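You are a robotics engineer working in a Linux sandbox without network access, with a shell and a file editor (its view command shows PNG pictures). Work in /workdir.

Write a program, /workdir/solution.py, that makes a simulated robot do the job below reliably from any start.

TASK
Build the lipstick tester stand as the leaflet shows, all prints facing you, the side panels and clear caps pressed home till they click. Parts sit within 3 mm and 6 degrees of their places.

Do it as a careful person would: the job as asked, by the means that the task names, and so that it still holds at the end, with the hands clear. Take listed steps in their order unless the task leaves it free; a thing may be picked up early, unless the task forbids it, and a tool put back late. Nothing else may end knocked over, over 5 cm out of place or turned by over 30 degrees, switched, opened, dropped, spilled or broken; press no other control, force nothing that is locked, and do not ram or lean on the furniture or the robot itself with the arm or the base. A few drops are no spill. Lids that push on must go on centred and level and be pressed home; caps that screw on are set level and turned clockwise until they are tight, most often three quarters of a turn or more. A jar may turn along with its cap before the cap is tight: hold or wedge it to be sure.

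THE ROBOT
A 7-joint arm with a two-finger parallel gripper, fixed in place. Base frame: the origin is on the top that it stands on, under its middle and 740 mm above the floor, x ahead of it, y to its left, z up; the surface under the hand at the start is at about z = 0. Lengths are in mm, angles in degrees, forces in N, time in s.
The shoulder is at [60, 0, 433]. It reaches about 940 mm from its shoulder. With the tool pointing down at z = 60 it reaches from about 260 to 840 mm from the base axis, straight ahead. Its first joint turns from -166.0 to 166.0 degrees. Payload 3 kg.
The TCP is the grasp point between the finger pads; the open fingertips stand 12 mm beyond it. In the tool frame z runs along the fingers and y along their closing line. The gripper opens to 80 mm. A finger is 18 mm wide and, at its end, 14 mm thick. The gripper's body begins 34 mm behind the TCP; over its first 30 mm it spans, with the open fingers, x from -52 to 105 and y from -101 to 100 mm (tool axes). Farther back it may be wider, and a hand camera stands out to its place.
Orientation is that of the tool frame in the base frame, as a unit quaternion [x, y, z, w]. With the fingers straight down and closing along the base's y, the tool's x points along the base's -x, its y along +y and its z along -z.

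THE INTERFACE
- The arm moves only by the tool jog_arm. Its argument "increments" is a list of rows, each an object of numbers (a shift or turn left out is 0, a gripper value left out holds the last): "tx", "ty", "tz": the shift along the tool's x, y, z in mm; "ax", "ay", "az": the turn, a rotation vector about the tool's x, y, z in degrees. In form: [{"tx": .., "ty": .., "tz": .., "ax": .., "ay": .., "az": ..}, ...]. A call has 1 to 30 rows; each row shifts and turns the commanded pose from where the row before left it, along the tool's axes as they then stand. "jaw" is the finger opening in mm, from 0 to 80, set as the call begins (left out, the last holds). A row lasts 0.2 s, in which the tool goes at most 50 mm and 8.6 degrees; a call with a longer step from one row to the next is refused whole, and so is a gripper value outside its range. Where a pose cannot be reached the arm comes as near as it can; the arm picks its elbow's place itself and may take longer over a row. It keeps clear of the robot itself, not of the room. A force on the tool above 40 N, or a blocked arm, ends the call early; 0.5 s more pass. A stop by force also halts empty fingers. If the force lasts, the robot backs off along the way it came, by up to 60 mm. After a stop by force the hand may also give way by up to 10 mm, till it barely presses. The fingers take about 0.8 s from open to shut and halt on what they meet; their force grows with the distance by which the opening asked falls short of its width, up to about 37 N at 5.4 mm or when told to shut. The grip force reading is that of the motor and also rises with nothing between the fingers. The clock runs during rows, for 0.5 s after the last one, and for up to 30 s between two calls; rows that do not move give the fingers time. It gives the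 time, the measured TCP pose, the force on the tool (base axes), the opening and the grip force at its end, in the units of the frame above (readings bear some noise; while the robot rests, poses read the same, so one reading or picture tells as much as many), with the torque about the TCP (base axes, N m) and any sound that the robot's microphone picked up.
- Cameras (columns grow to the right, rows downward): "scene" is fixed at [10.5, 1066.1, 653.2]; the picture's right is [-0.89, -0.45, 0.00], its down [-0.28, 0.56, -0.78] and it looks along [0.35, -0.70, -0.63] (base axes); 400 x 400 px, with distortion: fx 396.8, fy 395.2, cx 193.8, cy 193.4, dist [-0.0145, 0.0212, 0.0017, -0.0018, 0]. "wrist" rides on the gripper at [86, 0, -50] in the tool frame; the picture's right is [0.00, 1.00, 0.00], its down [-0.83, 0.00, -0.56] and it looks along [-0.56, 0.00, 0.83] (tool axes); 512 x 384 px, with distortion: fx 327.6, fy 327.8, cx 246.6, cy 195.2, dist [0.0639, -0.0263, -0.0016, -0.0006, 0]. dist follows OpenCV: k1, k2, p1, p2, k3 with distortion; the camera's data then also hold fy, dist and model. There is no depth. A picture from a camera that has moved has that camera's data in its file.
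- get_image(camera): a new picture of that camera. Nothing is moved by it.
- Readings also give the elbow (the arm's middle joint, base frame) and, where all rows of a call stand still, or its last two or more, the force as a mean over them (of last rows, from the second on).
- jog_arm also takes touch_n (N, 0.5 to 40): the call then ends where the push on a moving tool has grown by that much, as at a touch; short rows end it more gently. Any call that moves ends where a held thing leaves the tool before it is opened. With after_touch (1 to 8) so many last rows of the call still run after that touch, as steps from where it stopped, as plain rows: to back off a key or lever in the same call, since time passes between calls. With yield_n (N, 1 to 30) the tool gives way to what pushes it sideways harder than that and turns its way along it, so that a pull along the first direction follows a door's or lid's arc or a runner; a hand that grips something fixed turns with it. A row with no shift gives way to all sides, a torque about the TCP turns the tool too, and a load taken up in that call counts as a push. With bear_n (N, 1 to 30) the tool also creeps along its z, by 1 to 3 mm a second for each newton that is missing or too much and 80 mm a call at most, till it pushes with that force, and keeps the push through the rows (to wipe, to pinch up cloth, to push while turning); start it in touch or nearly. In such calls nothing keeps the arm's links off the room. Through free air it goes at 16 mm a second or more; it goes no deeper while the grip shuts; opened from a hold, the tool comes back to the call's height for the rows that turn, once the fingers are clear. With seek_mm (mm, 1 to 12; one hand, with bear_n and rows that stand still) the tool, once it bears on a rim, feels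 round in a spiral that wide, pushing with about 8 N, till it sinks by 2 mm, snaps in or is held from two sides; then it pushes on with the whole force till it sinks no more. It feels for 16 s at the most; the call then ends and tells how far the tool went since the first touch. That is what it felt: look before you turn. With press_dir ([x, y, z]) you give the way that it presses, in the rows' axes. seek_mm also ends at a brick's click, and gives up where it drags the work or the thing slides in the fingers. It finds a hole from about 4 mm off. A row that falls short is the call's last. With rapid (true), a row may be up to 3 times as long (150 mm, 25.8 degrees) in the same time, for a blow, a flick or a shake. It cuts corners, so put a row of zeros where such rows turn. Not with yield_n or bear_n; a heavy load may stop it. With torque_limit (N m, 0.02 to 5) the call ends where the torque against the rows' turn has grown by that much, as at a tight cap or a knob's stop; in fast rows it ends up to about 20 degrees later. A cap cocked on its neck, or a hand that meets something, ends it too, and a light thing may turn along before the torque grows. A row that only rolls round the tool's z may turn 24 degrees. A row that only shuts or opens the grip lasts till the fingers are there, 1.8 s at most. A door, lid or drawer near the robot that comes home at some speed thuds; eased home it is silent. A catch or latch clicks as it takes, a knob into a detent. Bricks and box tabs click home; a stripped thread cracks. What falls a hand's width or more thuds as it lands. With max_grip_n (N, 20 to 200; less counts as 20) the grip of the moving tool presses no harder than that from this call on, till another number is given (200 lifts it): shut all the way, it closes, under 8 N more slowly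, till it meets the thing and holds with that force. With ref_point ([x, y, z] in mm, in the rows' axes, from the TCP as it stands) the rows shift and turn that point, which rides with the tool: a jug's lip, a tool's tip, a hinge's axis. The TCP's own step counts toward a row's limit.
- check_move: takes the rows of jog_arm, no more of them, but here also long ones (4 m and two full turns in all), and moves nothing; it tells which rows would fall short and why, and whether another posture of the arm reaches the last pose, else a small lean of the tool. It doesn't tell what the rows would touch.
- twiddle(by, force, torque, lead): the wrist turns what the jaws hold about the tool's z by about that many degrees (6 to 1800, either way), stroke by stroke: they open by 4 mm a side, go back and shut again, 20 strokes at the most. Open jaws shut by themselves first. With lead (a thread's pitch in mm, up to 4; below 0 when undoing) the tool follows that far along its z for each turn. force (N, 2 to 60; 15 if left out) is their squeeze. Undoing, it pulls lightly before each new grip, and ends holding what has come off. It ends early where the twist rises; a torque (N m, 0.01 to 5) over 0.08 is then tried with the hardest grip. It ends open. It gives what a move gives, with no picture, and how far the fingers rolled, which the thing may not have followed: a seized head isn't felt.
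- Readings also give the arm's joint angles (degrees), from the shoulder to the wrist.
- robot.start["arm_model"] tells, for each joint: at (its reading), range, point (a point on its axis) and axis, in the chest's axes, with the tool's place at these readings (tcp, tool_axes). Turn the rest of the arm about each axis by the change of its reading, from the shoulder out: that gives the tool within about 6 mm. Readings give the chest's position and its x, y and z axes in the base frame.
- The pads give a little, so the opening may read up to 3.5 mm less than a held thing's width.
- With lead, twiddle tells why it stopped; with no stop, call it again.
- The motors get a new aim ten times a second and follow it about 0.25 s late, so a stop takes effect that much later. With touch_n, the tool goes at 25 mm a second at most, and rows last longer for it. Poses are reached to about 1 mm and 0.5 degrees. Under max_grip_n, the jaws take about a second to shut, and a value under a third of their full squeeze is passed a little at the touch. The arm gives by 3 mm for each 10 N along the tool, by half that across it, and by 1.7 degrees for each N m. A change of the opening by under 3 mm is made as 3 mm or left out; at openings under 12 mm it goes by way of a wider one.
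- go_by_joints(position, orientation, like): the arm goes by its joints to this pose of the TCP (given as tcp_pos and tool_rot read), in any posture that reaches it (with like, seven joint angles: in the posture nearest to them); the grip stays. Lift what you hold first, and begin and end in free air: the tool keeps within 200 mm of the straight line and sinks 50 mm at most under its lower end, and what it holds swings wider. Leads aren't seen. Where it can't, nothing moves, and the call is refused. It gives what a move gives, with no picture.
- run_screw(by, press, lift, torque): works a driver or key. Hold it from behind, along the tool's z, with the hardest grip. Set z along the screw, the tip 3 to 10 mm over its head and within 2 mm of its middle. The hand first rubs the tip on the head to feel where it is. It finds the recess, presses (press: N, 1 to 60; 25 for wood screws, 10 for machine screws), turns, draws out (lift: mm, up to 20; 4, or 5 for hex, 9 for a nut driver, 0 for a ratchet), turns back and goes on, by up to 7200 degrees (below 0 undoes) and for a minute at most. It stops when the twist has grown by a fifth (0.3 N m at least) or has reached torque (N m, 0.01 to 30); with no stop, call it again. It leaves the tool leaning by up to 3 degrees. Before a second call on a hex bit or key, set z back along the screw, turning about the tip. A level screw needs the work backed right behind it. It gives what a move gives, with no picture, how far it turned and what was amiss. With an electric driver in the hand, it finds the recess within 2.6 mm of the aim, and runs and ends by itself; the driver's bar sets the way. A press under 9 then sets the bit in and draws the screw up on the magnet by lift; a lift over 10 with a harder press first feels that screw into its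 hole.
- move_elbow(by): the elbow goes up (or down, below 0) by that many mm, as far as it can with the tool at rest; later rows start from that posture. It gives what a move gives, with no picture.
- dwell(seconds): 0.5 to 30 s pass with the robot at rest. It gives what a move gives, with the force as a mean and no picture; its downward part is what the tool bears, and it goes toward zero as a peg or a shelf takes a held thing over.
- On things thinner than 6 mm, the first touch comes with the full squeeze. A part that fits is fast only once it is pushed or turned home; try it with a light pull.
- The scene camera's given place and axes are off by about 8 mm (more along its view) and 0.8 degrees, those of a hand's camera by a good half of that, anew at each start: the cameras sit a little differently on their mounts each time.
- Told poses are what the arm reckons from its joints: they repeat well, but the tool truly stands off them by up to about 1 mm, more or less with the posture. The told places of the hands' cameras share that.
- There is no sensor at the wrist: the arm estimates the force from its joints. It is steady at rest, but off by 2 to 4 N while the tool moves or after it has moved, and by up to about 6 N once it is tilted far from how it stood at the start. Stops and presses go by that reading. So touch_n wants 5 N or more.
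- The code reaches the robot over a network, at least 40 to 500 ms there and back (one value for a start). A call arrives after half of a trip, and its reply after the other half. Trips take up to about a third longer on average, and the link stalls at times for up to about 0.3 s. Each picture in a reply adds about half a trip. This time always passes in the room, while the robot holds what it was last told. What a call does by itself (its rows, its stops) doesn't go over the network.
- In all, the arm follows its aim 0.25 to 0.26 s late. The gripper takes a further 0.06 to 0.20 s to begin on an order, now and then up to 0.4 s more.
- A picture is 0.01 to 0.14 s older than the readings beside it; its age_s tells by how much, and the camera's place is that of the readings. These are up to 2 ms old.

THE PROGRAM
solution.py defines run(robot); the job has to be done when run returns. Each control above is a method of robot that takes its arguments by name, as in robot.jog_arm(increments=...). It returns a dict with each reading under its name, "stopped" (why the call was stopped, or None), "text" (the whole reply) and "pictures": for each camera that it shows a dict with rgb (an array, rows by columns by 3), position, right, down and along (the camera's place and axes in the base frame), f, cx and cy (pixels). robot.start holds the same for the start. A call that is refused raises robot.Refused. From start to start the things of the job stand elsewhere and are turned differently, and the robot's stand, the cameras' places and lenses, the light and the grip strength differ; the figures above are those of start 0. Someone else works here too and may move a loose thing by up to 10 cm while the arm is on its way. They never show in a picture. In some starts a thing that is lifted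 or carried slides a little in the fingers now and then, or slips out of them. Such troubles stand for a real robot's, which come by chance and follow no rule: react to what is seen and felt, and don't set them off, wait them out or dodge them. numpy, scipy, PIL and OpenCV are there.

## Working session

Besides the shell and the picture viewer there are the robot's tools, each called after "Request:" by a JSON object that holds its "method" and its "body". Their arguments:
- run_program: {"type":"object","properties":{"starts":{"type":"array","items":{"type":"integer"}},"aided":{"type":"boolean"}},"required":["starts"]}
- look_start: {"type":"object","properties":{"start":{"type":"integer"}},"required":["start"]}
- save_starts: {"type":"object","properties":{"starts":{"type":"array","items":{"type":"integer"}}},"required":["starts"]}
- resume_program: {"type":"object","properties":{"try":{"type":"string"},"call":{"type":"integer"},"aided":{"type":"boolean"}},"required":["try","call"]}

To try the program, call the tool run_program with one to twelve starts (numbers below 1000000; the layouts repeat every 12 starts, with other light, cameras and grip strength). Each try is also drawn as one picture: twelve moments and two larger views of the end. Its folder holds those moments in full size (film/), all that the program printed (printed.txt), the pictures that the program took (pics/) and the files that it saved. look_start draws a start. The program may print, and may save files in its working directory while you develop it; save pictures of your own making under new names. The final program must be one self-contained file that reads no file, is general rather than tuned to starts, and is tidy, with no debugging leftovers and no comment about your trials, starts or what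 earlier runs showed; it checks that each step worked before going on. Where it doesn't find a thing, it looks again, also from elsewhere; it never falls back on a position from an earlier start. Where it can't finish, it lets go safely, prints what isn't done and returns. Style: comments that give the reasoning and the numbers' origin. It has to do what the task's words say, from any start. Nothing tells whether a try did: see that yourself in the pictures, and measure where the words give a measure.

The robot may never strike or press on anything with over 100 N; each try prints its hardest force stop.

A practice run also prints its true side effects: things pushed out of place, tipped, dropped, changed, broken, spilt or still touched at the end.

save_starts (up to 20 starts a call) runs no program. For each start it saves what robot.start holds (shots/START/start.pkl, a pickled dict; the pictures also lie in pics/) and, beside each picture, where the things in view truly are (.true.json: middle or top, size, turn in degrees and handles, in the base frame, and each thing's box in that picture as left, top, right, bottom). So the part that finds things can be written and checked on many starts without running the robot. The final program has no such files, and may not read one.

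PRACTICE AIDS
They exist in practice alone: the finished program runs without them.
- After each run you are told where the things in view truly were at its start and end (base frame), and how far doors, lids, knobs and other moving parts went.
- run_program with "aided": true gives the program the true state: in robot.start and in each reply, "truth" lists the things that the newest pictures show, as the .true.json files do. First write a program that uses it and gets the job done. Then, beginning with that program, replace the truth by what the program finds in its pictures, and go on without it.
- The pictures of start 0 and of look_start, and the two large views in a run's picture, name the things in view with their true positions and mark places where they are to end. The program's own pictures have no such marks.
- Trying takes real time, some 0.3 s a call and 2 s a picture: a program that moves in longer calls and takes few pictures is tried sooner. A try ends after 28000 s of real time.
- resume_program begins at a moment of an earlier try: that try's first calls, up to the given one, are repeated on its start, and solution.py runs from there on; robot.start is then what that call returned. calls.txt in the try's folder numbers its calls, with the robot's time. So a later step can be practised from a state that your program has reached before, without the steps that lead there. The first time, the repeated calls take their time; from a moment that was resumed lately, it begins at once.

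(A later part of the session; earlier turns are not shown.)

```bash
cd /workdir && cat src/d_eyes.py
```

```text
# ------------------------------------------------------------------ pictures

# Colours relative to the table's wood, which cancels the camera's cast: mean
# and spread of lightness, warmth and pinkness (see View.tones), measured on
# the parts. A second row is the same stuff in shade or at a glancing angle.
COLOURS = {
    'wood': [(.2, -.04, -.01, .16, .06, .028), (-.25, .07, -.005, .35, .06, .028)],
    'black': [(-1.1, -.23, .02, .3, .05, .025), (-1.2, 0, .02, .4, .12, .04)],
    'white': [(.38, -.29, -.01, .17, .05, .025), (.08, -.23, 0, .2, .04, .02)],
    'grey': [(-.15, -.31, .02, .32, .04, .02)],
    'clear': [(-.03, -.25, -.055, .17, .05, .018), (-.1, -.15, -.04, .2, .05, .018)],
    'pink': [(-.1, -.15, .1, .27, .06, .03)],
    'gold': [(-.55, .72, -.13, .25, .14, .06), (-.5, .5, -.05, .2, .12, .05)],
    'maroon': [(-.8, .06, .72, .3, .08, .16), (-.77, .17, .36, .3, .06, .15)],
    'teal': [(-.3, -.21, -.23, .28, .08, .05)],
    'violet': [(-.75, -.17, .34, .27, .08, .11), (-.66, -.48, .68, .27, .11, .12)],
    'cocoa': [(-.95, .27, .1, .24, .09, .06)],
    'sand': [(-.06, .05, .045, .2, .05, .02), (-.49, .17, .055, .22, .06, .022)],
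    'ruby': [(-.75, .34, .6, .25, .08, .2), (-.6, .26, 1.02, .25, .08, .14)],
    'coral': [(-.52, .54, .27, .28, .13, .05)],
    'peony': [(-.42, -.03, .48, .25, .07, .1), (-.1, -.18, .59, .25, .06, .07)],
}


def frame_of(picture):
    axes = np.array([picture['right'], picture['down'], picture['along']]).T
    return rigid(Rotation.from_matrix(axes).as_matrix(), picture['position'])


class Camera:
    """What is known of the hand camera."""

    def __init__(self, picture, tool):
        self.in_tool = inv(tool) @ frame_of(picture)
        self.slant = np.eye(4)  # how it truly sits, from where it is told to
        self.wood = None  # the table's colour as it sees it


class View:
    """A picture of the hand camera, freed of its distortion."""

    def __init__(self, picture, camera, opening):
        self.camera, self.told = camera, frame_of(picture)
        self.focal = np.array([picture['f'], picture['fy']])
        self.centre = np.array([picture['cx'], picture['cy']])
        K = np.vstack([np.c_[np.diag(self.focal), self.centre], [0, 0, 1]])
        size = picture['rgb'].shape[1::-1]
        x, y = cv2.initUndistortRectifyMap(K, np.array(picture['dist']), None, K, size, cv2.CV_32F)
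        self.rgb = cv2.remap(picture['rgb'].astype(np.float32), x, y, cv2.INTER_CUBIC).clip(0, 255)
        hidden = ((x < 1) | (y < 1) | (x > size[0] - 2) | (y > size[1] - 2)).astype(np.uint8)
        for finger in np.split(fingers(opening), 2):
            for part in (finger[finger[:, 2] > -15], finger[finger[:, 2] < -7]):
                self.paint(hidden, apply(self.told @ inv(camera.in_tool), part))
        self.clear = 1 - cv2.dilate(hidden, np.ones((7, 7))).astype(np.float32)

    def pose(self):
        return self.told @ self.camera.slant

    def eye(self):
        return self.pose()[:3, 3]

    def project(self, points):
        local = apply(inv(self.pose()), points)
        return local[..., :2] / np.maximum(local[..., 2:], 1e-3) * self.focal + self.centre

    def rays(self, pixels):
        flat = (pixels - self.centre) / self.focal
        return unit(np.concatenate([flat, np.ones_like(flat[..., :1])], -1)) @ self.pose()[:3, :3].T

    def paint(self, mask, points):
        """Mark the pixels that a convex body covers."""
        points = points[apply(inv(self.pose()), points)[:, 2] > 20]
        if len(points):
            cv2.fillConvexPoly(mask, cv2.convexHull(self.project(points).round().astype(np.int32)), 1)

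    def uncovered(self, things):
        """1 where neither the fingers nor any of the things fill the picture."""
        mask = np.zeros(self.clear.shape, np.uint8)
        for thing in things:
            for solid in thing.solids:
                self.paint(mask, apply(thing.pose, solid.skin(50)))
        return self.clear * (1 - cv2.dilate(mask, np.ones((5, 5))))

    @cached_property
    def tones(self):
        """Lightness, warmth and pinkness, as logarithms. Warmth runs from white to the wood's hue."""
        smooth = cv2.GaussianBlur(self.rgb, None, 0.7)
        rgb = smooth / self.camera.wood + 0.06
        r, g, b = np.log(rgb).transpose(2, 0, 1)
        r = np.where(smooth[..., 0] > 245, np.maximum(r, g + 0.55 * (g - b)), r)  # red is first to saturate
        return np.log(rgb.mean(2)), 0.5 * (r - g) + 0.87 * (g - b), 0.87 * (r - g) - 0.5 * (g - b)

    @cached_property
    def likeness(self):
        """For each colour, how well each pixel suits it beside the one that suits best."""
        tones = self.tones
        density = {name: sum(np.exp(-0.5 * sum(((t - m) / s) ** 2 for t, m, s in zip(tones, row, row[3:])))
                             / (row[3] * row[4] * row[5]) for row in rows) for name, rows in COLOURS.items()}
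        best = np.max([*density.values(), 2 * density['wood']], axis=0) + 1
        likeness = {name: d / best for name, d in density.items()}
        likeness['hole'] = np.clip((cv2.blur(tones[0], (41, 41)) - tones[0]) / 0.3, 0, 1)
        return likeness


def sample(image, pixels):
    """An image's values at any array of pixel positions; zero outside it."""
    flat = pixels.reshape(-1, 2).clip(-9, 9999).astype(np.float32)
    rows = np.resize(flat, (len(flat) // 1000 + 1, 1000, 2))  # remap wants a picture-sized map
    values = cv2.remap(image, rows, None, cv2.INTER_LINEAR)
    return values.reshape(-1, *image.shape[2:])[:len(flat)].reshape(pixels.shape[:-1] + image.shape[2:])


def wood_colour(views):
    """The median of the pixels that have a hue which wood can have under any cast."""
    rgb = np.vstack([v.rgb[::4, ::4].reshape(-1, 3) for v in views]) + 1
    r, g, b = np.log(rgb).T
    return np.median(rgb[(abs(r - g - 0.19) < 0.12) & (abs(g - b - 0.35) < 0.17) & (rgb[:, 1] > 70)], axis=0)


# ------------------------------------------------------------------- fitting

def outline(thing, view, others):
    """Points of the thing, in its own frame, at which the picture should show
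    an edge; with their pixels, the outward normals there and the colour inside."""
    eye = view.eye()
    step = np.clip(norm(thing.middle() - eye) / 70, 1.5, 5)
    edges = [s.edges(apply(inv(thing.pose), eye), step) for s in thing.coloured]
    points, tangents = (np.vstack(a) for a in zip(*edges))
    colours = np.repeat([s.colour for s in thing.coloured], [len(p) for p, _ in edges])
    pixels = view.project(apply(thing.pose, points))
    along = view.project(apply(thing.pose, points + 0.1 * tangents)) - pixels
    normals = unit(along)[:, ::-1] * [1, -1]
    distance = norm(apply(thing.pose, points) - eye)
    names, own = np.array([s.colour for s in thing.looks]), []
    good = (sample(view.clear, pixels) > 0.99) & (norm(along) * distance > 0.2 * 0.1 * view.focal[0])
    for side in (-1, 1):
        depth, solid = thing.hit(eye, view.rays(pixels + side * 0.6 * normals))
        seen = np.where(np.isfinite(depth), names[solid], '')
        own.append(seen == colours)
        good &= (depth > distance - 6) & (seen != 'any')
    good &= own[0] != own[1]
    for other in others:
        if good.any() and other is not thing:
            good[good] = other.hit(eye, view.rays(pixels[good]))[0] > distance[good] - 1
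    normals *= np.where(own[0], 1, -1)[:, None]
    return points[good], pixels[good], normals[good], colours[good]


def find_edges(view, pixels, normals, colours, reach):
    """Along each normal, the offset to the likeliest edge, and the trust in it
    (0 to 1). An edge is a peak of the colour's slope, best with the right
    colour inside and another outside, and within about `reach` pixels."""
    steps = np.arange(-2 * reach - 3, 2 * reach + 3.1, 0.5)
    spots = pixels[:, None] + steps[:, None] * normals[:, None]
    rgb = sample(view.rgb, spots) / view.camera.wood
    slope = gaussian_filter1d(rgb, 1.4, axis=1, order=1)
    slope = norm(slope - 0.7 * slope.mean(2, keepdims=True))  # shadows change lightness more than hue
    own = np.zeros(slope.shape)
    for colour in set(colours):
        own[colours == colour] = sample(view.likeness[colour], spots[colours == colour])
    own = gaussian_filter1d(own, 1.5, axis=1)
    before, here, after = slope[:, 3:-5], slope[:, 4:-4], slope[:, 5:-3]
    trust = (here >= before) * (here > after) * here / (here + 0.01) * sample(view.clear, spots[:, 4:-4])
    trust *= 0.15 + 0.85 * np.maximum(own[:, :-8] - own[:, 8:], 0)
    offsets = steps[4:-4] + 0.25 * (before - after) / np.minimum(before - 2 * here + after, -1e-9)
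    best = np.arange(len(pixels)), np.argmax(trust * np.exp(-0.5 * (steps[4:-4] / reach) ** 2), axis=1)
    return offsets[best] * (trust[best] > 0), trust[best]


def fit(thing, views, others, leeway, axes=np.eye(3), reaches=(8, 5, 3, 2, 1.5), slant_leeway=np.zeros(6)):
    """Move the thing till its outline lies on the pictures' edges. `leeway` is
    how far it may be off along and about the `axes`, and `slant_leeway` the same
    for the camera on its mount. Gives the share of the outline that was found."""
    camera, start, slant = views[0].camera, thing.pose, views[0].camera.slant
    frame = rigid(axes, thing.middle())
    leeway = np.r_[leeway, slant_leeway]
    free = np.eye(12)[leeway > 0] * leeway

    def put(x):
        thing.pose = frame @ twist((x @ free)[:6]) @ inv(frame) @ start
        camera.slant = slant @ twist((x @ free)[6:])

    def misses(x):
        put(x)
        return np.concatenate([np.sum((view.project(apply(thing.pose, points)) - edges) * normals, 1)
                               for view, points, edges, normals, _ in found])

    x = np.zeros(len(free))
    for reach in reaches:
        found = []
        for view in views:
            points, pixels, normals, colours = outline(thing, view, others)
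            if len(points):
                offsets, trust = find_edges(view, pixels, normals, colours, reach)
                found.append((view, points, pixels + offsets[:, None] * normals, normals, trust))
        if not found:
            return 0.0
        trust, miss = np.concatenate([f[4] for f in found]), misses(x)
        J = np.array([misses(x + 0.01 * e) - miss for e in np.eye(len(x))]).T * 100
        step = np.zeros(len(x))
        for _ in range(6):  # Cauchy weights let stray edges count for little
            weights = trust / (1 + (2.5 * (miss + J @ step) / reach) ** 2)
            step = -np.linalg.solve(J.T @ (J * weights[:, None]) + np.eye(len(x)), J.T @ (weights * miss) + x)
        x += step
        miss = misses(x)
    return np.sum(trust * np.exp(-0.5 * miss ** 2)) / (len(trust) + 10)


def cap_facing(cap, view, others):
    """Evidence that a cap's top is where its pose says, and not its mouth.
    Each layer of its plastic cools the wood behind it, so the warmth along its
    axis is compared with a count of the walls and the lid that each ray crosses."""
    eye, z = apply(inv(cap.pose), view.eye()), np.arange(-20, 64, 0.5)
    points = apply(cap.pose, z[:, None, None] * Z + np.linspace(-5, 5, 9)[:, None] * unit(np.cross(eye, Z)))
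    pixels = view.project(points)
    warmth = np.median(sample(view.tones[1], pixels), axis=1)  # the median drops highlights
    slope = np.abs(z - eye[2]) / norm(eye[:2])
    used = (np.abs(z - 21.9) < 23.5 + 10.3 * slope) & (sample(view.clear, pixels[:, 4]) > 0.99)
    for other in others:
        used &= other.hit(view.eye(), view.rays(pixels[:, 4]))[0] > norm(points[:, 4] - view.eye())
    if used.sum() < 40:
        return 0.0

    def misfit(height):
        walls = sum(np.abs(height + side * slope - 20.7) < 20.7 for side in (-9.4, 9.4))
        lid, body = (np.abs(height - middle) < half + 10.3 * slope for middle, half in ((42.6, 1.2), (21.9, 21.9)))
        layers = gaussian_filter1d(walls + 0.5 * lid + 0.75 * body, norm(eye) / 150)[used]
        miss = warmth[used] - np.polyval(np.polyfit(layers, warmth[used], 1), layers)
        return np.mean(np.minimum(np.abs(miss), 0.05) ** 2)

    right, wrong = (min(misfit(height + d) for d in np.linspace(-1, 1, 5)) for height in (z, 43.8 - z))
    return np.log(wrong / right) * min(1, (unit(eye - 22 * Z)[2] / 0.6) ** 2)  # steep views can mislead


def bar_facing(bar, view, others):
    """Evidence that a bar's three colour swatches are on its front. Their hue
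    differs from the bar's by 0.18 or more; a bare side varies by under 0.05."""
    side = unit(apply(inv(bar.pose), view.eye()))[1]
    points = apply(bar.pose, [[(x + d, 17 * np.sign(side), 9) for d in (-27, -8, 0, 8, 27)] for x in (-55, 0, 55)])
    pixels = view.project(points)
    hues = sample(np.dstack(view.tones[1:]), pixels)
    seen = sample(view.clear, pixels) > 0.99
    for other in others:
        seen &= other.hit(view.eye(), view.rays(pixels))[0] > norm(points - view.eye())
    contrast = norm(hues[:, 1:4].mean(1) - hues[:, ::4].mean(1))[seen.all(1)]
    if abs(side) < 0.3 or len(contrast) < 2:
        return 0.0
    return -np.sign(side) * (2.0 if np.median(contrast) > 0.1 else -0.6)


def panel_facing(panel, view, others):
    """Evidence that a panel's tall end is where its pose says: the colour that this explains."""
    right, wrong = Matcher('panel', [view], []).score(np.array([panel.pose, flipped(panel)]))
    return (right - wrong) / 400


def flipped(thing):
    """The pose that fills the same room the other way round."""
    return thing.pose @ (shift(z=thing.height) @ turn('x', 180) if thing.round else turn('z', 180))


# ----------------------------------------------------------------- searching

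class Matcher:
    """Rates poses of a kind of thing by how much of its colours they explain."""

    def __init__(self, kind, views, known):
        self.thing = Thing(kind, shift())
        solids = self.thing.coloured
        step = max(8, np.sqrt(sum(np.prod(np.sort(s.half)[1:]) for s in solids) / 8))
        parts = []
        for solid in solids:
            points, areas = solid.patches(step)
            bare = np.min([s.distance(points + 0.05 * unit(areas)) for s in self.thing.looks], axis=0) > 0
            bare &= norm(areas) > 5
            parts.append((points[bare], areas[bare], [solid.colour] * bare.sum()))
        self.points, self.areas, self.colours = (np.concatenate(a) for a in zip(*parts))
        self.views = views
        self.masks = [view.uncovered(known) for view in views]
        self.evidence = [{c: (view.likeness[c] - 0.35) * mask for c in np.unique(self.colours)}
                         for view, mask in zip(views, self.masks)]

    def score(self, poses):
        """The area, in mm2 as the cameras see it, that has the right colour, less that which hasn't."""
        totals = {colour: np.zeros(len(poses)) for colour in self.evidence[0]}
        for view, evidence in zip(self.views, self.evidence):
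            shown = np.maximum(unit(apply(inv(poses), view.eye()[None])[:, 0] - self.points.mean(0)) @ self.areas.T, 0)
            pixels = view.project(apply(poses, self.points))
            for colour, image in evidence.items():
                mine = self.colours == colour
                totals[colour] += np.sum(shown[:, mine] * sample(image, pixels[:, mine]), 1)
        if 'gold' in totals:  # a lipstick needs both its colours, for wood in shade looks like sand
            return np.sqrt(np.prod(np.maximum(list(totals.values()), 0), axis=0))
        return sum(totals.values())

    def guesses(self, rests, count, random):
        """Rest poses, turned at random and slid along the table till a patch lies on a pixel of its colour."""
        guesses = []
        for view, evidence in zip(self.views, self.evidence):
            for colour, image in evidence.items():
                pixels = np.argwhere(image > 0.2)[:, ::-1]
                if len(pixels):
                    n = count // (len(self.views) * len(evidence))
                    rays = view.rays(random.choice(pixels, n) + 0.0)
                    poses = twists(random.uniform(-180, 180, (n, 1)) * np.eye(6)[5]) @ random.choice(rests, n)
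                    patch = apply(poses, random.choice(self.points[self.colours == colour], (n, 1)))[:, 0]
                    seen = view.eye() + rays * ((patch[:, 2] - view.eye()[2]) / rays[:, 2])[:, None]
                    poses[:, :3, 3] += seen - patch
                    guesses.append(poses[rays[:, 2] < -0.3])
        return np.concatenate(guesses + [np.zeros((0, 4, 4))])

    def climb(self, poses, leeway, random, rounds=10, tries=30):
        """Improve each pose by random steps, ever smaller, about the thing's middle."""
        for k in range(rounds):
            steps = random.normal(size=(len(poses), tries, 6)) * leeway * 0.75 ** k
            steps[:, 0] = 0
            middles = apply(poses, Z[None] * self.thing.height / 2)
            moves = twists(steps.reshape(-1, 6)).reshape(len(poses), tries, 4, 4)
            moves[..., :3, 3] += middles - (moves[..., :3, :3] @ middles[..., None])[..., 0]
            trials = moves @ poses[:, None]
            scores = self.score(trials.reshape(-1, 4, 4)).reshape(len(poses), tries)
            poses = trials[np.arange(len(poses)), scores.argmax(1)]
        return poses

    def distinct(self, poses, scores, count):
        """The best poses, leaving out those that are much like a better one."""
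        size = self.thing.solids[0].half * (not self.thing.round)
        ends = apply(poses, [size * (X + Y), -size * (X + Y) + self.thing.height * Z])
        free, chosen = scores > 0, []
        while free.any() and len(chosen) < count:
            chosen.append(np.argmax(np.where(free, scores, -1)))
            free &= norm(ends - ends[chosen[-1]]).max(1) > 18 + size.max() / 4
        return poses[chosen]
```

```bash
cd /workdir && cat src/e_scout.py
```

```text
# ------------------------------------------------------------------- looking

SUPPORTS = ('plinth', 'tray', 'rack')
FACING = {'cap': cap_facing, 'white': bar_facing, 'grey': bar_facing, 'panel': panel_facing}
# The kit; big things come first, since what they cover is left out of later searches.
KIT = ('card', 'panel', 'panel', 'tray', 'white', 'grey', 'pot', 'peony', 'coral', 'ruby', 'violet', 'cocoa', 'sand',
       *['cap'] * 6)
FOUND = 0.16  # share of an outline: true ones get 0.25 to 0.75, chance fits about 0.1


class Scout:
    """Takes the pictures, and keeps the arm's list of things true."""

    def __init__(self, arm):
        self.arm, self.random = arm, arm.random
        self.camera = Camera(arm.robot.start['pictures']['wrist'], arm.pose)
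        self.plinth = None
        self.table = np.zeros((0, 2), np.float32)  # the corners of the wood seen so far
        self.ghosts = []  # what was taken for a part, but wasn't there at a close look

    def snap(self):
        return View(self.arm.robot.get_image(camera='wrist')['pictures']['wrist'], self.camera, self.arm.width)

    def look(self, target, distance, tilts=(0, 25), sides=None, subject=None, unlike=()):
        """Picture a point from about `distance`, tilted from the vertical within
        `tilts`, from one of the headings `sides`. Of many such places the easiest
        is taken that shows the subject and differs from the views `unlike`."""
        arm, draw = self.arm, self.random.uniform
        for slack in (0, 1, 2):
            count = 120
            side = draw(0, 360, count) if sides is None else self.random.choice(sides, count)
            side = side + draw(-15, 15, count) * (1 + slack)
            tilt = draw(tilts[0] - 8 * slack, tilts[1] + 8 * slack, count)
            roll, far = self.random.normal(0, 40 + 30 * slack, count), draw(1, 1.3 + 0.3 * slack, count)
            cameras = np.array([shift(*target) @ hand_down(s + 180, t) @ turn('z', r + 90) @ shift(z=-distance * f)
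                                for s, t, r, f in zip(side, tilt, roll, far)])
            tools, eyes = cameras @ inv(self.camera.in_tool), cameras[:, :3, 3]
            q, cost = arm.kin.postures(tools)
            cost += 8 * (far - 1) + np.abs(q - arm.q).max(1) / 60
            for view in unlike:
                cost += 6 * np.exp(-(norm(eyes - view.eye()) / (0.6 * distance)) ** 2)
            best = [k for k in np.argsort(cost)[:30] if np.isfinite(cost[k])]
            if best:
                best = [k for k, room in zip(best, arm.path_room(q[best])) if room > 20][:12]
            for k in sorted(best, key=lambda k: cost[k] + 15 * self.hidden(subject, eyes[k]))[:2]:
                try:
                    arm.travel(tools[k], q[k])
                except NoWay:
                    continue
                return self.snap()
        raise Trouble('there is no place to look from')

    def hidden(self, thing, eye):
        """The share of a thing that others hide from a point."""
        if thing is None:
            return 0.0
        points = apply(thing.pose, thing.skin(max(thing.solids[0].half) / 1.5))
        nearest = np.min([t.hit(eye, unit(points - eye))[0] for t in self.arm.bodies([thing])], axis=0)
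        return np.mean(nearest < norm(points - eye) - 2)

    def spread_table(self, views):
        """Add the wood in the views to the table's outline."""
        cells = np.stack(np.meshgrid(*[np.arange(-1100, 1100, 8.0)] * 2, [0]), -1)[:, :, 0]
        wood = np.max([sample(v.likeness['wood'] * v.clear, v.project(cells)) for v in views], axis=0) > 0.3
        wood = cv2.morphologyEx(wood.astype(np.uint8), cv2.MORPH_OPEN, np.ones((7, 7))) > 0
        corners = np.vstack([self.table, cells[wood][:, :2].astype(np.float32)])
        self.table = cv2.convexHull(corners)[:, 0] if len(corners) else corners

    def inland(self, points):
        """How far points are inside the table's outline."""
        if len(self.table) < 3:
            return np.full(len(points), -np.inf)
        inward = unit(np.roll(self.table, -1, 0) - self.table)[:, ::-1] * [-1, 1]
        return np.min(points[:, :2] @ inward.T - np.sum(self.table * inward, 1), axis=1)

    def ground(self, points):
        """The height of whatever lies under each point."""
        heights = [t.height * (t.distance(points * (X + Y) + Z) < 0) for t in self.arm.things if t.kind in SUPPORTS]
        return np.max(heights + [np.zeros(len(points))], axis=0)

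    def rests(self, kind, fallen):
        """The poses, but for place and heading, in which a thing may stand or have fallen."""
        thing = Thing(kind, shift())
        usual = {'leaflet': [turn('x', -25)], 'card': [shift(z=4)], 'panel': [shift(z=16)],  # in the rack
                 'cap': [lying((0, 0), 0, thing)] * 3 + [shift(), shift(z=5)]}  # or in a hole of the tray
        if not fallen:
            return np.array(usual.get(kind, [shift()]))
        poses = [shift(), lying((0, 0), 0, thing)] if thing.round else [shift()]
        if kind in ('panel', 'card'):
            poses = [shift(z=min(thing.solids[0].half)) @ turn('y' if kind == 'panel' else 'x', a) for a in (90, -90)]
        levels = [0, 0] + [t.height for t in self.arm.things if t.kind in SUPPORTS]
        return np.array([raised(pose, level) for pose in poses for level in levels] + usual.get(kind, []))

    def leeway(self, thing):
        """The directions in which a loose thing's pose is open, and their axes."""
        if thing.kind in ('card', 'leaflet') and not thing.askew:  # they lean a little
            return np.array([4, 4, 0, 0.3 if thing.kind == 'card' else 1.5, 0, 4]), turn('z', heading(thing.pose[:, 0]))[:3, :3]
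        spins = not thing.round or abs(thing.pose[2, 2]) < 0.9
        return np.array([4, 4, 4, 6, 6, 6] if thing.askew else [4, 4, 0, 0, 0, 6 * spins]), np.eye(3)

    def refine(self, thing, views):
        return fit(thing, views, self.arm.bodies(), *self.leeway(thing))

    def search(self, kind, views, rests, askew=False, near=None):
        """The likeliest thing of a kind that is not yet known, and the share of its outline."""
        known = self.arm.bodies()
        ghosts = [t for t in self.ghosts if t.kind == kind]
        matcher = Matcher(kind, views, [t for t in known if t.kind not in SUPPORTS] + ghosts)
        corners = matcher.thing.skin(1e3)

        def possible(poses):
            middles = apply(poses, Z[None] * matcher.thing.height / 2)[:, 0]
            good = (self.inland(middles) > -25) & (room_around(middles[:, None], known) > 1)
            if self.plinth:  # the kit's patch, and the 10 cm that a thing may be moved
                good &= (np.abs(apply(inv(self.plinth.pose), middles)[:, :2] - [-40, -90]) < [500, 420]).all(1)
            if near is not None:
                good &= norm((middles - near)[:, :2]) < 150
            lowest = apply(poses, corners)[..., 2].min(1)  # the rack holds a panel 16 mm up
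            return poses[good & (lowest > -4) & (lowest < np.maximum(self.ground(middles) + 6 + 70 * askew, 17))]

        poses = possible(matcher.guesses(rests, 20000 if askew else 5000, self.random))
        step = 4 + matcher.thing.solids[0].half.max() / 5
        for count in (40 if askew else 14, 6):
            if len(poses):
                poses = matcher.distinct(poses, matcher.score(poses), count)
            if len(poses):
                poses = possible(matcher.climb(poses, np.array([step, step, step * askew, 20 * askew, 20 * askew, 20]),
                                               self.random))
        if kind == 'tray' and len(poses):  # its holes match as well one row off, or crosswise
            jumps = [shift(25.75 * i, 25.75 * j) @ turn('z', 90 * (i % 2))
                     for i in range(-4, 5) for j in range(-4, 5) if (i + j) % 2 == 0]
            poses = (poses[:, None] @ np.array(jumps)).reshape(-1, 4, 4)
        best, rating, share = None, 0, 0.0
        for pose in matcher.distinct(poses, matcher.score(poses), 4) if len(poses) else []:
            thing = Thing(kind, pose, 1.0)
            thing.askew = askew
            found = fit(thing, views, known, *self.leeway(thing), reaches=(5, 3, 2, 1.5))
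            new = found ** 2 * matcher.score(thing.pose[None])[0]
            if new > rating:
                best, rating, share = thing, new, found
        return best, share

    def calibrate(self, plinth, views):
        """Fit the camera's seat on its mount (off by some 5 mm and half a degree) along with the plinth."""
        self.camera.slant = np.eye(4)
        return fit(plinth, views, self.arm.bodies(), [10, 10, 0, 0, 0, 4], reaches=(10, 8, 6, 4, 3, 2, 1.5, 1.5),
                   slant_leeway=[5, 5, 5, 0.5, 0.5, 0.5])

    def find_plinth(self):
        """Look round from high up, beginning where the hand is."""
        first, views = heading(self.arm.pose[:3, 3]), []
        for swing in (0, 35, -35, 70, -70, 15, -15, 105, -105):
            views.append(self.look(apply(turn('z', first + swing), [540, 0, 0]), 470, (0, 15)))
            self.camera.wood = wood_colour(views) if self.camera.wood is None else self.camera.wood
            self.spread_table(views[-1:])
            plinth, _ = self.search('plinth', views[-3:], self.rests('plinth', False))
            if plinth:
                closer = [self.look(plinth.middle(), 470, (0, 15), unlike=views[-1:])]
                plinth, _ = self.search('plinth', closer, self.rests('plinth', False))
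            # A black thing of another size fits only with the camera far off its mount.
            if plinth and self.calibrate(plinth, views[-1:] + closer) > 0.35 and norm(self.camera.slant[:3, 3]) < 20:
                if plinth.pose[:2, 1] @ plinth.pose[:2, 3] < 0:  # its front is to the robot
                    plinth.pose = flipped(plinth)
                plinth.margin = 0.0
                return plinth, views[-1:] + closer
            self.camera.slant = np.eye(4)
        raise Trouble('the plinth is not to be seen')

    def overview(self, distance=460, jitter=0):
        """Pictures that cover the kit's patch, each part of it from two places or more."""
        places = np.array([(270, 40), (150, -280), (-110, -300), (-330, -240), (-320, 70), (-60, 90)])
        places = places + self.random.uniform(-jitter, jitter, places.shape)
        views = [self.look(apply(self.plinth.pose, [*place, 0]), distance) for place in places]
        self.spread_table(views)
        return views

    def find_tall_things(self, views):
        """Add the leaflet, the rack with its load, and the keep-outs round the kit's patch."""
        stand, found = self.plinth.pose, []
        for kind in ('leaflet', 'panel', 'panel'):
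            found.append(self.find(kind, views) or self.find(kind, self.overview(jitter=90)))
            if not found[-1]:
                raise Trouble(f'the {kind} is not to be seen')
        # The card stands behind the panels. From above it is a mere line, so look at its front.
        rack, fronts, card, share = (found[1].middle() + found[2].middle()) / 2, [], None, 0.0
        while len(fronts) < 2 or share < 0.35:
            if len(fronts) > 5:
                raise Trouble('the card is not to be seen')
            sides = heading(-stand[:, 1]) + np.array([-25, 0, 25]) * (1 + len(fronts) / 2)
            fronts.append(self.look(rack + 50 * stand[:3, 1], 400, (25, 40), sides, unlike=fronts))
            card, share = self.search('card', fronts + views, self.rests('card', False), near=rack)
        self.refine(card, fronts + views)
        found[0].margin = 4.0
        feet = [shift(*t.pose[:2, 3]) @ turn('z', heading(t.pose[:, 0])) for t in (found[0], card)]
        # The table's left edge is square to the heading in which the wood ends soonest.
        turns = [stand @ turn('z', a) for a in range(165, 196)]
        ends = [((self.table - stand[:2, 3]) @ T[:2, 0]).max() for T in turns]
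        self.arm.things += [card, Thing('easel', feet[0], 5), Thing('rack', feet[1] @ shift(y=-107), 2),
                            Thing('goods', turns[np.argmin(ends)] @ shift(min(ends) + 60)),
                            Thing('sign', stand @ shift(490, 100))]

    def survey(self):
        """Find the plinth, calibrate the camera on it and find all else."""
        things, unseen = self.arm.things, Thing('unseen', shift(z=285))  # over the leaflet's top
        things.append(unseen)
        self.plinth, views = self.find_plinth()
        things.append(self.plinth)
        views += self.overview()
        self.calibrate(self.plinth, views)
        self.find_tall_things(views)
        unseen.pose = shift(z=105)  # over the panels in their rack
        for side in heading(self.plinth.pose[:, 0]) + np.array([-90, 0, 180]):
            views.append(self.look(self.plinth.middle(), 280, (15, 30), [side], self.plinth))
        self.calibrate(self.plinth, views)
        for attempt in range(3):
            for kind in dict.fromkeys(KIT):
                while self.missing(kind) and self.find(kind, views, fallen=attempt > 0):
                    pass
            if attempt == 2 or not any(self.missing(kind) for kind in KIT):
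                break
            views = self.overview(360, 90)
        things.remove(unseen)

    def missing(self, kind):
        return KIT.count(kind) > sum(t.kind == kind for t in self.arm.things)

    def find(self, kind, views, fallen=False):
        """Add a thing of that kind to the list, if the views show one more."""
        thing, share = self.search(kind, views, self.rests(kind, fallen))
        if fallen and share < 0.4:
            spun = Rotation.random(300, random_state=self.random).as_matrix()
            rests = np.array([rigid(R, (0, 0, z)) for R, z in zip(spun, self.random.uniform(0, 110, 300))])
            leaning, more = self.search(kind, views, rests, askew=True)
            if more > 1.3 * share:
                thing, share = leaning, more
        if share < FOUND:
            return None
        self.arm.things.append(thing)
        return thing

    def find_again(self, kind, places):
        """Look for a thing round the places where it was last, then all over the table."""
        for place in places:
            views = []
            for _ in range(3):
                views.append(self.look(place * (X + Y), 330, (10, 35), unlike=views))
            thing = self.find(kind, views, fallen=True)
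            if thing:
                return thing
        for distance in (460, 360):
            thing = self.find(kind, self.overview(distance, 70), fallen=True)
            if thing:
                return thing
        self.ghosts = []
        raise Trouble(f'the {kind} is not to be seen')

    def inspect(self, thing):
        """Measure a loose thing from close by, and find out which way round it is. Gives the views."""
        distance = 170 + 0.9 * thing.solids[0].half.max() + 70 * (thing.kind == 'card')
        tilts, sides = (15, 35), None
        asks = thing.kind in FACING and not thing.sure
        if thing.kind == 'card':
            sides = [heading(-thing.pose[:, 1])]
        elif thing.kind == 'panel' or asks:  # a panel shows its steps, a bar its print, a cap its ends
            axis = thing.pose[:3, {'panel': 0, 'cap': 2}.get(thing.kind, 1)]
            tilts = (42, 52) if thing.kind == 'cap' else (30, 42)
            sides = [heading(axis), heading(-axis)] if abs(axis[2]) < 0.8 else None
        views, before = [], thing.pose
        for _ in range(4):
            views.append(self.look(thing.middle(), distance, tilts, sides, thing, views))
            if self.refine(thing, views) < FOUND:
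                thing.pose = before
                if len(views) > 1:
                    self.ghosts += [thing] * thing.steady  # it has been taken for a part twice
                    raise Lost(thing)
                continue
            if asks:
                evidence = sum(FACING[thing.kind](thing, v, self.arm.bodies([thing])) for v in views)
                if abs(evidence) < 0.9 and len(views) < 4:
                    continue
                if evidence < 0:
                    thing.pose = flipped(thing)
                    self.refine(thing, views)
                thing.sure, asks = abs(evidence) > 0.5, False
            if len(views) > 2 * thing.askew:
                break
        thing.margin = 0.0
        for other in self.arm.obstacles([thing]):  # the hand will pass close to its neighbours
            if other.margin and other.kind in KIT and other.distance(thing.middle()) < 120:
                self.refresh(other, views)
        return views

    def refresh(self, thing, views, least=0.35):
        """Take a better pose from the views, if they show that share of the outline."""
        before, old = thing.pose, thing.middle()
        share = self.refine(thing, views)
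        if share > least + 0.02 * norm(thing.middle() - old):
            return True
        thing.pose = before
        return False

    def check_stand(self, subject=None, unlike=()):
        """Measure the plinth anew, since it is loose; the fitted parts go along. Gives the view."""
        plinth, views = self.plinth, []
        while len(views) < 5:
            front, before = heading(-plinth.pose[:, 1]), plinth.pose
            target = (plinth.middle() + (subject or plinth).middle()) / 2
            views.append(self.look(target, 290 + 30 * len(views), (15, 35), front + np.array([-30, 0, 30]),
                                   subject, [*unlike, *views]))
            if self.refresh(plinth, views[-1:], 0.4):
                change = untwist(inv(before) @ plinth.pose)
                if norm(change[:2]) < 1.5:  # within the scatter of single views, so average
                    plinth.pose = before @ twist(change / 2)
            elif len(views) > 1:
                fitted = [t for t in self.arm.things if t.seat or t is plinth]
                self.arm.things = [t for t in self.arm.things if t not in fitted]
                moved, share = self.search('plinth', views, self.rests('plinth', False), near=plinth.middle())
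                self.arm.things += fitted
                if share < 0.35:
                    continue
                plinth.pose = moved.pose if moved.pose[:2, 0] @ before[:2, 0] > 0 else flipped(moved)
            else:
                continue
            for thing in self.arm.things:
                if thing.seat:
                    thing.pose = plinth.pose @ thing.seat.pose
            return views[-1]
        raise Trouble('the plinth is not to be seen')
```

```bash
cd /workdir && cat src/f_job.py; cat tracer.py; cat ov.py; cat t20.py; cat tr.sh
```

```text
# ------------------------------------------------------------------- the job

# pose: in the plinth's frame; depth: from the rim to home; rise: where the way in begins.
Seat = namedtuple('Seat', 'kind pose depth rise')
# The leaflet's steps, with the places measured on the plinth, panels and bars.
# The white bar goes first, as the grey one would be in the hand's way.
HOLES = [shift(x - 28.5, y, z) for y, z in ((16.5, 74.5), (-39.5, 38.5)) for x in (-54, 0, 54)]
LIPSTICKS = [Seat(shade, hole, 13.5, 35) for shade, hole in zip(SHADES, HOLES)]
STEPS = [
    [Seat('panel', shift(x, -11.5, 8), 12, 35) for x in (-123.5, 66.5)],
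    [Seat('white', shift(-28.5, -39.5, 34), 22, 45)],
    [Seat('grey', shift(-28.5, 16.5, 70), 22, 45)],
    LIPSTICKS[:3],
    LIPSTICKS[3:],
    [Seat('cap', raised(hole, 35.5), 21, 55) for hole in HOLES],
    [Seat('pot', shift(111.5, -26.5, 10), 10, 30)],
    [Seat('card', shift(-28.5, 60, 6), 14, 34)],
]
CLICKING = ('panel', 'cap')


class Job:
    def __init__(self, robot):
        self.arm = Arm(robot)
        self.scout = Scout(self.arm)
        self.planner = Planner(self.arm, self.scout)
        self.origin = None  # where the held thing was taken from

    def loose(self, kind=None):
        return [t for t in self.arm.things if t.kind in KIT and t.kind != 'tray' and not t.seat
                and kind in (None, t.kind)]

    def fitted(self, seat):
        return next((t for t in self.arm.things if t.seat is seat), None)

    def pose_of(self, seat):
        return self.scout.plinth.pose @ seat.pose

    def hosts(self, seat):
        """The lipstick that a cap goes over, which is no obstacle to the fingers round the cap."""
        return [t for t in self.arm.things if seat.kind == 'cap' and t.seat and t.kind in SHADES
                and norm(t.seat.pose[:2, 3] - seat.pose[:2, 3]) < 1]

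    # ---- single moves

    def pick(self, thing, grasp, stance, views):
        """Go near, see that the thing is still there, and take it."""
        arm, before, middle = self.arm, thing.pose, thing.middle()
        arm.jaws(stance.opening)
        arm.travel(stance.start, stance.q)
        view = self.scout.snap()
        if len(outline(thing, view, arm.bodies())[0]) > 30:
            if self.scout.refine(thing, [view]) < FOUND or norm(thing.middle() - middle) > 7:
                thing.pose = before
                if not thing.steady:
                    raise Lost(thing)
            elif thing.askew or thing.kind == 'card':  # one view can't tell a lean
                self.scout.refine(thing, views + [view])
        goal = thing.pose @ inv(before) @ stance.pose
        arm.line(goal @ shift(z=-45))
        arm.jog(goal, step=5, touch_n=9)
        if arm.is_at(goal, 2.5):
            arm.jaws(0, max_grip_n=20 if thing.kind == 'cap' else 200)  # a cap's wall is thin
        if not (arm.is_at(goal, 4) and max(grasp.width - 3.5, 1) < arm.width < grasp.width + 1.5):
            arm.jaws(stance.opening)
            arm.line(goal @ shift(z=-55))
            raise Lost(thing)
        arm.held, arm.hold, arm.grip, self.origin = thing, inv(grasp.pose), arm.width, goal @ inv(grasp.pose)
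        arm.line(raised(goal, 20), step=15)

    def hover(self, target, rise, but=()):
        """Carry the load to above its target. Gives the stance."""
        arm = self.arm
        stance = self.planner.stances(arm.held, [target], [Grasp(inv(arm.hold), arm.grip, 0)], rise, but)[0][0]
        if stance.pose is None:
            raise NoWay('there is no room to set it down')
        arm.travel(stance.start, stance.q)
        return stance

    def bear(self, force, **options):
        self.arm.jog(self.arm.aim, bear_n=force, press_dir=(-self.arm.pose[2, :3]).tolist(), **options)

    def press_till_click(self):
        """Caps click at 14 to 18 N and panels under 25 N; the force reading may be 4 N off."""
        for force in (23, 30):
            if not self.arm.clicked:
                self.bear(force, still=8)

    def feel_in(self, goal, depth):
        """Lower the load till it touches, then ease it in: first by a push, which
        the chamfers guide, then by a spiral. Gives how high it stays, and if it is in.
        A load that has slid in the fingers touches early and stays high, but sinks as far."""
        arm = self.arm
        arm.jog(raised(goal, -6), step=2.5, touch_n=5)
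        gap = first = (arm.pose - goal)[2, 3]
        for options in (dict(still=8), dict(still=2, seek_mm=3)):
            if max(2.5, first - depth + 2.5) < gap < depth + 14 and depth:
                self.bear(12, **options)
                gap = (arm.pose - goal)[2, 3]
        return gap, -5 < gap < max(depth - 4.5, first - 0.6 * depth)

    def let_go(self, pose, opening, rise):
        arm = self.arm
        thing, arm.held = arm.held, None
        thing.pose = pose
        arm.jaws(opening)
        arm.line(raised(arm.pose, rise))

    def set_down(self, rest):
        stance = self.hover(rest, 35)
        slotted = self.arm.held.kind in ('panel', 'card') and rest[2, 2] > 0.99  # back into the rack
        self.feel_in(stance.pose, (26 - rest[2, 3]) * slotted)
        self.arm.held.margin = 1.0
        self.let_go(rest, stance.opening, 35)

    def stand_is_there(self, view):
        """False if the picture shows the stand's place, but not its edges there."""
        found = []
        for thing in self.arm.things:
            if thing is self.scout.plinth or (thing.seat and thing.kind != 'cap'):
                points, *edges = outline(thing, view, self.arm.bodies() + [self.arm.held])
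                if len(points):
                    offsets, trust = find_edges(view, *edges, 4)
                    depths = norm(apply(thing.pose, points) - view.eye())
                    found += list(trust * (np.abs(offsets) * depths / view.focal[0] < 2))
        return len(found) < 60 or np.mean(found) > 0.15

    def insert(self, seat):
        """Put the load into its seat, measuring the stand anew after a miss."""
        arm, thing = self.arm, self.arm.held
        for attempt in range(3):
            if attempt:
                self.scout.check_stand()
            stance = self.hover(self.pose_of(seat), seat.rise, self.hosts(seat))
            if attempt or self.stand_is_there(self.scout.snap()):
                arm.clicked = False
                gap, inside = self.feel_in(stance.pose, seat.depth)
                if inside:
                    if seat.kind == 'panel':
                        self.press_till_click()
                    thing.seat, thing.home, thing.askew = seat, arm.clicked or seat.kind not in CLICKING, gap > 2.5
                    self.let_go(self.pose_of(seat), stance.opening, seat.rise)
                    return
                arm.line(stance.start, step=10)
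        thing.sure = False
        raise Trouble('it does not go in')

    def press(self, thing):
        """Press a part home with the shut fingertips, till it clicks."""
        arm = self.arm
        top = apply(thing.pose, [0, 12, 62] if thing.kind == 'panel' else [0, 0, thing.height])
        tools = np.array([shift(*top + tip_depth(lean) * Z) @ hand_down(yaw, lean)
                          for lean in (0, 10, -10) for yaw in range(0, 360, 15)])
        q, cost = arm.kin.postures(raised(tools, 20))
        room = arm.hand_room(tools, 0, [thing, *self.hosts(thing.seat)])
        cost += np.where(room > 2, -room / 10, np.inf) + 3 * (tools[:, 2, 2] > -0.999) + np.abs(q - arm.q).max(1) / 90
        k = np.argmin(cost)
        if not np.isfinite(cost[k]):
            raise Trouble('there is no room to press')
        arm.travel(raised(tools[k], 35))
        arm.jaws(0, max_grip_n=20)
        arm.clicked = False
        arm.jog(raised(tools[k], -3), step=2.5, touch_n=5)
        gap = (arm.pose - tools[k])[2, 3]
        if arm.reply['stopped'] and gap < thing.seat.depth:
            self.press_till_click()
        gap = (arm.pose - tools[k])[2, 3]
        arm.line(raised(tools[k], 35))
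        thing.home = arm.clicked
        if not arm.clicked and abs(gap) > 3:
            raise Lost(thing)

    @staticmethod
    def sits(thing, target):
        """If a thing is within the task's 3 mm and 6 degrees of a pose."""
        miss = untwist(inv(target) @ thing.pose)
        return (norm(thing.middle() - apply(target, thing.height / 2 * Z)) < 3
                and (angle(thing.pose[:3, 2], Z) if thing.round else norm(miss[3:])) < 6)

    def verify(self, thing):
        """See that a part sits in its seat. A click is proof enough; if not
        even its height was felt, it takes two views to tell."""
        views = []
        for _ in range(3):
            views.append(self.scout.check_stand(thing, views))
            seen = Thing(thing.kind, thing.pose)
            seen.askew = thing.askew
            share = fit(seen, views, self.arm.bodies([thing]), *self.scout.leeway(seen))
            if (thing.home and thing.kind in CLICKING
                    or share > FOUND and self.sits(seen, thing.pose) and len(views) > thing.askew):
                thing.askew = False
                return
        raise Lost(thing)

    # ---- whole parts

    def move_aside(self, thing):
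        """Move a round part to a free place in front of the stand."""
        seat = next(s for step in STEPS for s in step if s.kind == thing.kind and not self.fitted(s))
        views = self.scout.inspect(thing)
        grasp, stance, rest = self.planner.plan(thing, self.pose_of(seat), seat.rise, self.hosts(seat), -np.inf)
        self.pick(thing, grasp, stance, views)
        self.set_down(rest)

    def clear_back(self, step):
        """Before a step, move forward the parts that it would bar the hand from."""
        arm = self.arm
        for thing in [t for t in self.loose() if t.round]:
            built = [Thing(s.kind, self.pose_of(s), 1) for s in step if s.kind != thing.kind or s.kind == 'cap']
            if thing in arm.things and min([t.distance(thing.middle()) for t in built], default=np.inf) < 170:
                free = self.planner.ease(thing, self.loose())
                arm.things += built
                barred = self.planner.ease(thing, self.loose())
                del arm.things[-len(built):]
                for _ in range(3 if barred > max(free + 2, 13) else 0):
                    if thing not in arm.things or self.attempt(self.move_aside, thing):
                        break
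                    self.make_room(thing)

    def make_room(self, thing):
        """Move a neighbour that keeps the hand from a part."""
        near = [t for t in self.loose() if t.round and t is not thing and thing.distance(t.middle()) < 140]
        near.sort(key=lambda t: (self.planner.ease(thing, [t]), thing.distance(t.middle())))
        return any(self.attempt(self.move_aside, other) for other in near[:3])

    def mount(self, seat):
        """Bring one part to its seat, if need be by way of the table, and make it fast."""
        thing = self.fitted(seat)
        if not thing:
            thing = min(self.loose(seat.kind), key=lambda t: (t.mishaps, norm(t.middle())), default=None)
            thing = thing or self.scout.find_again(seat.kind, [])
            thing.mishaps += 1
            for limit in (9, 25, np.inf):
                views = self.scout.inspect(thing)
                target = self.pose_of(seat)
                if self.sits(thing, target):  # it was only lost from sight
                    thing.seat, thing.pose, thing.home = seat, target, seat.kind not in CLICKING
                    break
                try:
                    grasp, stance, rest = self.planner.plan(thing, target, seat.rise, self.hosts(seat), limit)
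                except NoWay:
                    if thing.mishaps > 1:
                        self.make_room(thing)
                    raise
                self.pick(thing, grasp, stance, views)
                if rest is target:
                    self.insert(seat)
                    break
                self.set_down(rest)
        if not thing.home:
            self.press(thing)
        if seat.kind != 'cap' or not thing.home:
            self.verify(thing)

    def recover(self, lost):
        """Find a lost thing at once, for till then it is an unknown obstacle."""
        old = lost.thing
        new = self.scout.find_again(old.kind, lost.places)
        new.mishaps, new.steady = old.mishaps, norm(new.middle() - old.middle()) < 4

    def attempt(self, action, *arguments):
        """Do something; if it goes wrong, get the hand free and find what is lost. Gives if it worked."""
        arm = self.arm
        try:
            action(*arguments)
            return True
        except Lost as lost:
            print(f'Looking again: {lost}.')
            arm.things.remove(lost.thing)
            self.attempt(self.recover, lost)
        except (Trouble, arm.robot.Refused) as trouble:
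            print(f'Trying again: {trouble}.')
            if arm.held and action not in (self.set_down, self.give_up_load):
                if not self.attempt(self.set_down, self.origin) and arm.held:
                    self.attempt(self.give_up_load)
        return False

    def give_up_load(self):
        """Lower the load on to whatever is under it, and open."""
        arm, thing = self.arm, self.arm.held
        arm.jog(raised(arm.pose, 15 - arm.pose[2, 3]), step=5, touch_n=6)
        self.let_go(arm.pose @ arm.hold, arm.grip + 12, 40)
        raise Lost(thing)

    def build(self):
        """Gives the seats that stay empty."""
        self.scout.survey()
        for step in STEPS:
            self.clear_back(step)
            todo = list(step)
            for _ in range(6):
                todo = [seat for seat in todo if not self.attempt(self.mount, seat)]
            if todo:
                break
        return [seat for step in STEPS for seat in step if not (self.fitted(seat) and self.fitted(seat).home)]


def run(robot):
    job = Job(robot)
    try:
        left = job.build()
        print('Not done: ' + ', '.join(seat.kind for seat in left) if left else 'The stand is built.')
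    except (Trouble, robot.Refused) as trouble:
        print(f'Not done: the whole stand, as {trouble}')
    if job.scout.plinth:
        job.attempt(job.scout.check_stand)
# development tracing of core's methods
import core,time,traceback,numpy as np,pickle,functools,sys
from core import *
import dev
D={'depth':0,'robot':None,'job':None,'t0':time.process_time()}
def ps(T):
    if abs(T[2,2])>0.9: return '(%.1f %.1f %.1f y%.1f%s)'%(*T[:3,3],heading(T[:,0]),'' if T[2,2]>0.9995 else ' t%.1f'%angle(T[:3,2],Z))
    return '(%.1f %.1f %.1f top>%.0f t%.0f)'%(*T[:3,3],heading(T[:,2]),angle(T[:3,2],Z))
def fmt(a):
    if isinstance(a,Thing): return a.kind+ps(a.pose)
    if isinstance(a,Seat): return 'seat:%s(%.0f,%.0f)'%(a.kind,*a.pose[:2,3])
    if isinstance(a,Grasp): return 'grasp(%.0f %.0f %.0f lean%.0f c%.1f)'%(*a.pose[:3,3],angle(a.pose[:3,2],-Z),a.cost)
    if isinstance(a,Stance): return 'stance(c%.1f o%s)'%(a.cost,a.opening)
    if isinstance(a,View): return 'V%d'%getattr(a,'n',-1)
    if isinstance(a,np.ndarray): return ps(a) if a.shape==(4,4) else (str(a.round(1).tolist()) if a.size<8 else 'arr')
    if isinstance(a,(list,tuple)): return '['+' '.join(fmt(x) for x in a[:6])+']'
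    if isinstance(a,(float,np.floating)): return '%.2f'%a
    return str(a)[:40]
def say(*a):
    r=D['robot']; print('%4d %5.0f %4.0f'%(r.n,r.last['time'],time.process_time()-D['t0']),' '*D['depth']+' '.join(a),file=D['out'],flush=True)
def wrap(cls,name,enter=False):
    f=getattr(cls,name)
    @functools.wraps(f)
    def g(*a,**k):
        args=' '.join(fmt(x) for x in (a[1:] if isinstance(cls,type) else a[:2]))
        if enter: say('>',name,args); D['depth']+=1
        try: r=f(*a,**k)
        except Exception as e:
            if enter: D['depth']-=1
            say('!',name,type(e).__name__,str(e)); raise
        if enter: D['depth']-=1
        else: say(name,args,'->',fmt(r),*( ['now',fmt(a[1])] if name in('refine','calibrate') else ['now',fmt(a[0])] if name=='fit' else []))
        return r
    setattr(cls,name,g)
def install(robot,out):
    D['robot']=robot; D['out']=out
    if D.get('done'): return
    D['done']=1
    snap=Scout.snap
    def s(self):
        v=snap(self); v.n=D['robot'].n
        if D.get('states') is not None:
            pickle.dump((v.n,[(t.kind,t.pose) for t in self.arm.things if t is not self.arm.held],self.camera.slant,self.camera.wood,self.arm.width,(self.arm.held.kind,self.arm.pose@self.arm.hold) if self.arm.held else None,[(t.margin,t.sure,t.askew) for t in self.arm.things if t is not self.arm.held],self.table),D['states']); D['states'].flush()
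        return v
    Scout.snap=s
    for n in 'survey find_plinth overview inspect check_stand find_again'.split(): wrap(Scout,n,True)
    for n in 'search calibrate refine'.split(): wrap(Scout,n)
    for n in 'mount pick insert press verify move_aside clear_back make_room set_down give_up_load'.split(): wrap(Job,n,True)
    for n in 'feel_in stand_is_there'.split(): wrap(Job,n)
    wrap(Planner,'plan')
    for k,f in list(FACING.items()):
        def g(t,v,o,f=f):
            r=f(t,v,o); say('facing',fmt(t),fmt(v),fmt(float(r))); return r
        FACING[k]=g
    fit0=core.fit
    def fit1(t,views,*a,**k):
        r=fit0(t,views,*a,**k)
        if sys._getframe(1).f_code.co_name in('verify',):
            j=D['job']; ref=j.arm.pose@j.arm.hold if j.arm.held is t else None
            say(' fit',fmt(t),fmt(r),*(['d',fmt(untwist(inv(ref)@t.pose))] if ref is not None else []))
        return r
    core.fit=fit1
    init=Job.__init__
    def i(self,r): init(self,r); D['job']=self
    Job.__init__=i
def run(robot):
    r=dev.Log(robot); D['states']=open('states.pkl','wb'); install(r,open('trace.txt','w'))
    try: core.run(r)
    except Exception: traceback.print_exc(file=sys.stdout); traceback.print_exc(file=D['out'])
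    print('calls',r.n,'time',r.last['time'],'cpu',round(time.process_time()-D['t0']))
    j=D['job']
    if j.scout.plinth: print('plinth',ps(j.scout.plinth.pose))
# overlay the program's beliefs on logged pictures: ov.py DIR n n n ...
import sys,pickle,cv2,numpy as np,dev,core
from core import *
def states(d):
    S={}
    with open(d+'/states.pkl','rb') as f:
        while True:
            try: s=pickle.load(f); S[s[0]]=s
            except Exception: return S
def view_of(L,S,n,m=None):
    st=L[0][3]; cam=Camera(st['pictures']['wrist'],rigid(Rotation.from_quat(st['tool_rot']).as_matrix(),st['tcp_pos']))
    s=S[m or n]; cam.slant=s[2]; cam.wood=s[3]
    return View(L[n][3]['pictures']['wrist'],cam,S[n][4])
def world(d,n,at=None):
    L=dev.readlog(d); S=states(d); s=S[max(k for k in S if k<=n)]
    class R: start=L[0][3]
    j=Job(R); arm=j.arm
    arm.things=[Thing(k,p,{'leaflet':4,'easel':5,'rack':2,'mount':4,'column':10}.get(k,1.0 if k in KIT else 0)) for k,p in s[1]]
    if len(s)>6:
        for t,x in zip(arm.things,s[6]): t.margin,t.sure,t.askew=x
        j.scout.table=s[7]
    j.scout.camera.slant,j.scout.camera.wood=s[2],s[3]
    j.scout.plinth=next((t for t in arm.things if t.kind=='plinth'),None)
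    arm.take([e[3] for e in L[:(at or n)+1] if 'tcp_pos' in e[3]][-1]); arm.aim=arm.pose
    return j,L,S
def draw(v,things,sc=1):
    im=cv2.resize(v.rgb.astype(np.uint8),None,fx=sc,fy=sc,interpolation=cv2.INTER_CUBIC)
    for t in things:
        if t.coloured:
            p=outline(t,v,[o for o in things if o.kind not in('unseen','goods','sign','easel')])[1]
            for x,y in ((p+0.5)*sc-0.5).round().astype(int): cv2.circle(im,(int(x),int(y)),0 if sc<2 else 1,(0,255,0),-1)
    return im
def grid(ims,cols):
    while len(ims)%cols: ims.append(ims[0]*0)
    return np.vstack([np.hstack(ims[i:i+cols]) for i in range(0,len(ims),cols)])
if __name__=='__main__':
    d=sys.argv[1]; L=dev.readlog(d); S=states(d); ims=[]; a=sys.argv[2:]
    sc=2 if len(a)<3 else 1
    for x in a:
        raw=x.endswith('r'); x=x.rstrip('r')
        n=int(x.split(':')[0]); m=int(x.split(':')[1]) if ':' in x else n
        m=min(k for k in S if k>=m) if m<=max(S) else max(S)
        v=view_of(L,S,n,m); T=[Thing(k,p) for k,p in S[m][1]]+([Thing(*S[n][5])] if S[n][5] else [])
        im=draw(v,[] if raw else T,sc); cv2.putText(im,str(n),(4,16),0,0.6,(255,0,0),2); ims.append(im)
    cv2.imwrite('v/ov.png',grid(ims,min(3,len(ims)) if len(ims)!=4 else 2)[...,::-1])
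from ov import *
import tracer,sys
j,L,S=world(sys.argv[1],int(sys.argv[2])); arm=j.arm
P=inv(j.scout.plinth.pose)
for t in arm.things:
    if t.kind=='cap' and t.pose[2,3]<30:
        e=j.planner.ease(t,j.loose()); print(tracer.ps(P@t.pose),e)
        if e>13:
            for g in grasps_for(t)[-3:]:
                for spin in(0,180):
                    for sp in range(0,360,90):
                        pass
                    T=t.pose@turn('z',spin)@g.pose
                    print('  ',T[2,:3].round(2),T[2,3].round(1),{o.kind:round(float(r),1) for o in arm.things if o is not t for r in room_around(apply(T[None],np.vstack([HAND,fingers(56)])),[o]) if r<12},arm.kin.postures(T[None])[1].round(1))
print(arm.kin.low,arm.kin.high)
# short trace: tr.sh DIR from to
awk -v a=${2:-0} -v b=${3:-99999} '$1>=a && $1<=b' $1/trace.txt | grep -v ' fit \| refine \|facing\|> inspect\|> pick\|> check_stand\|gauge V[0-9]* -> False\|there V[0-9]* -> True\|> verify\|> insert\|> overview' | sed 's/  */ /g' | cut -c1-${4:-150}
```

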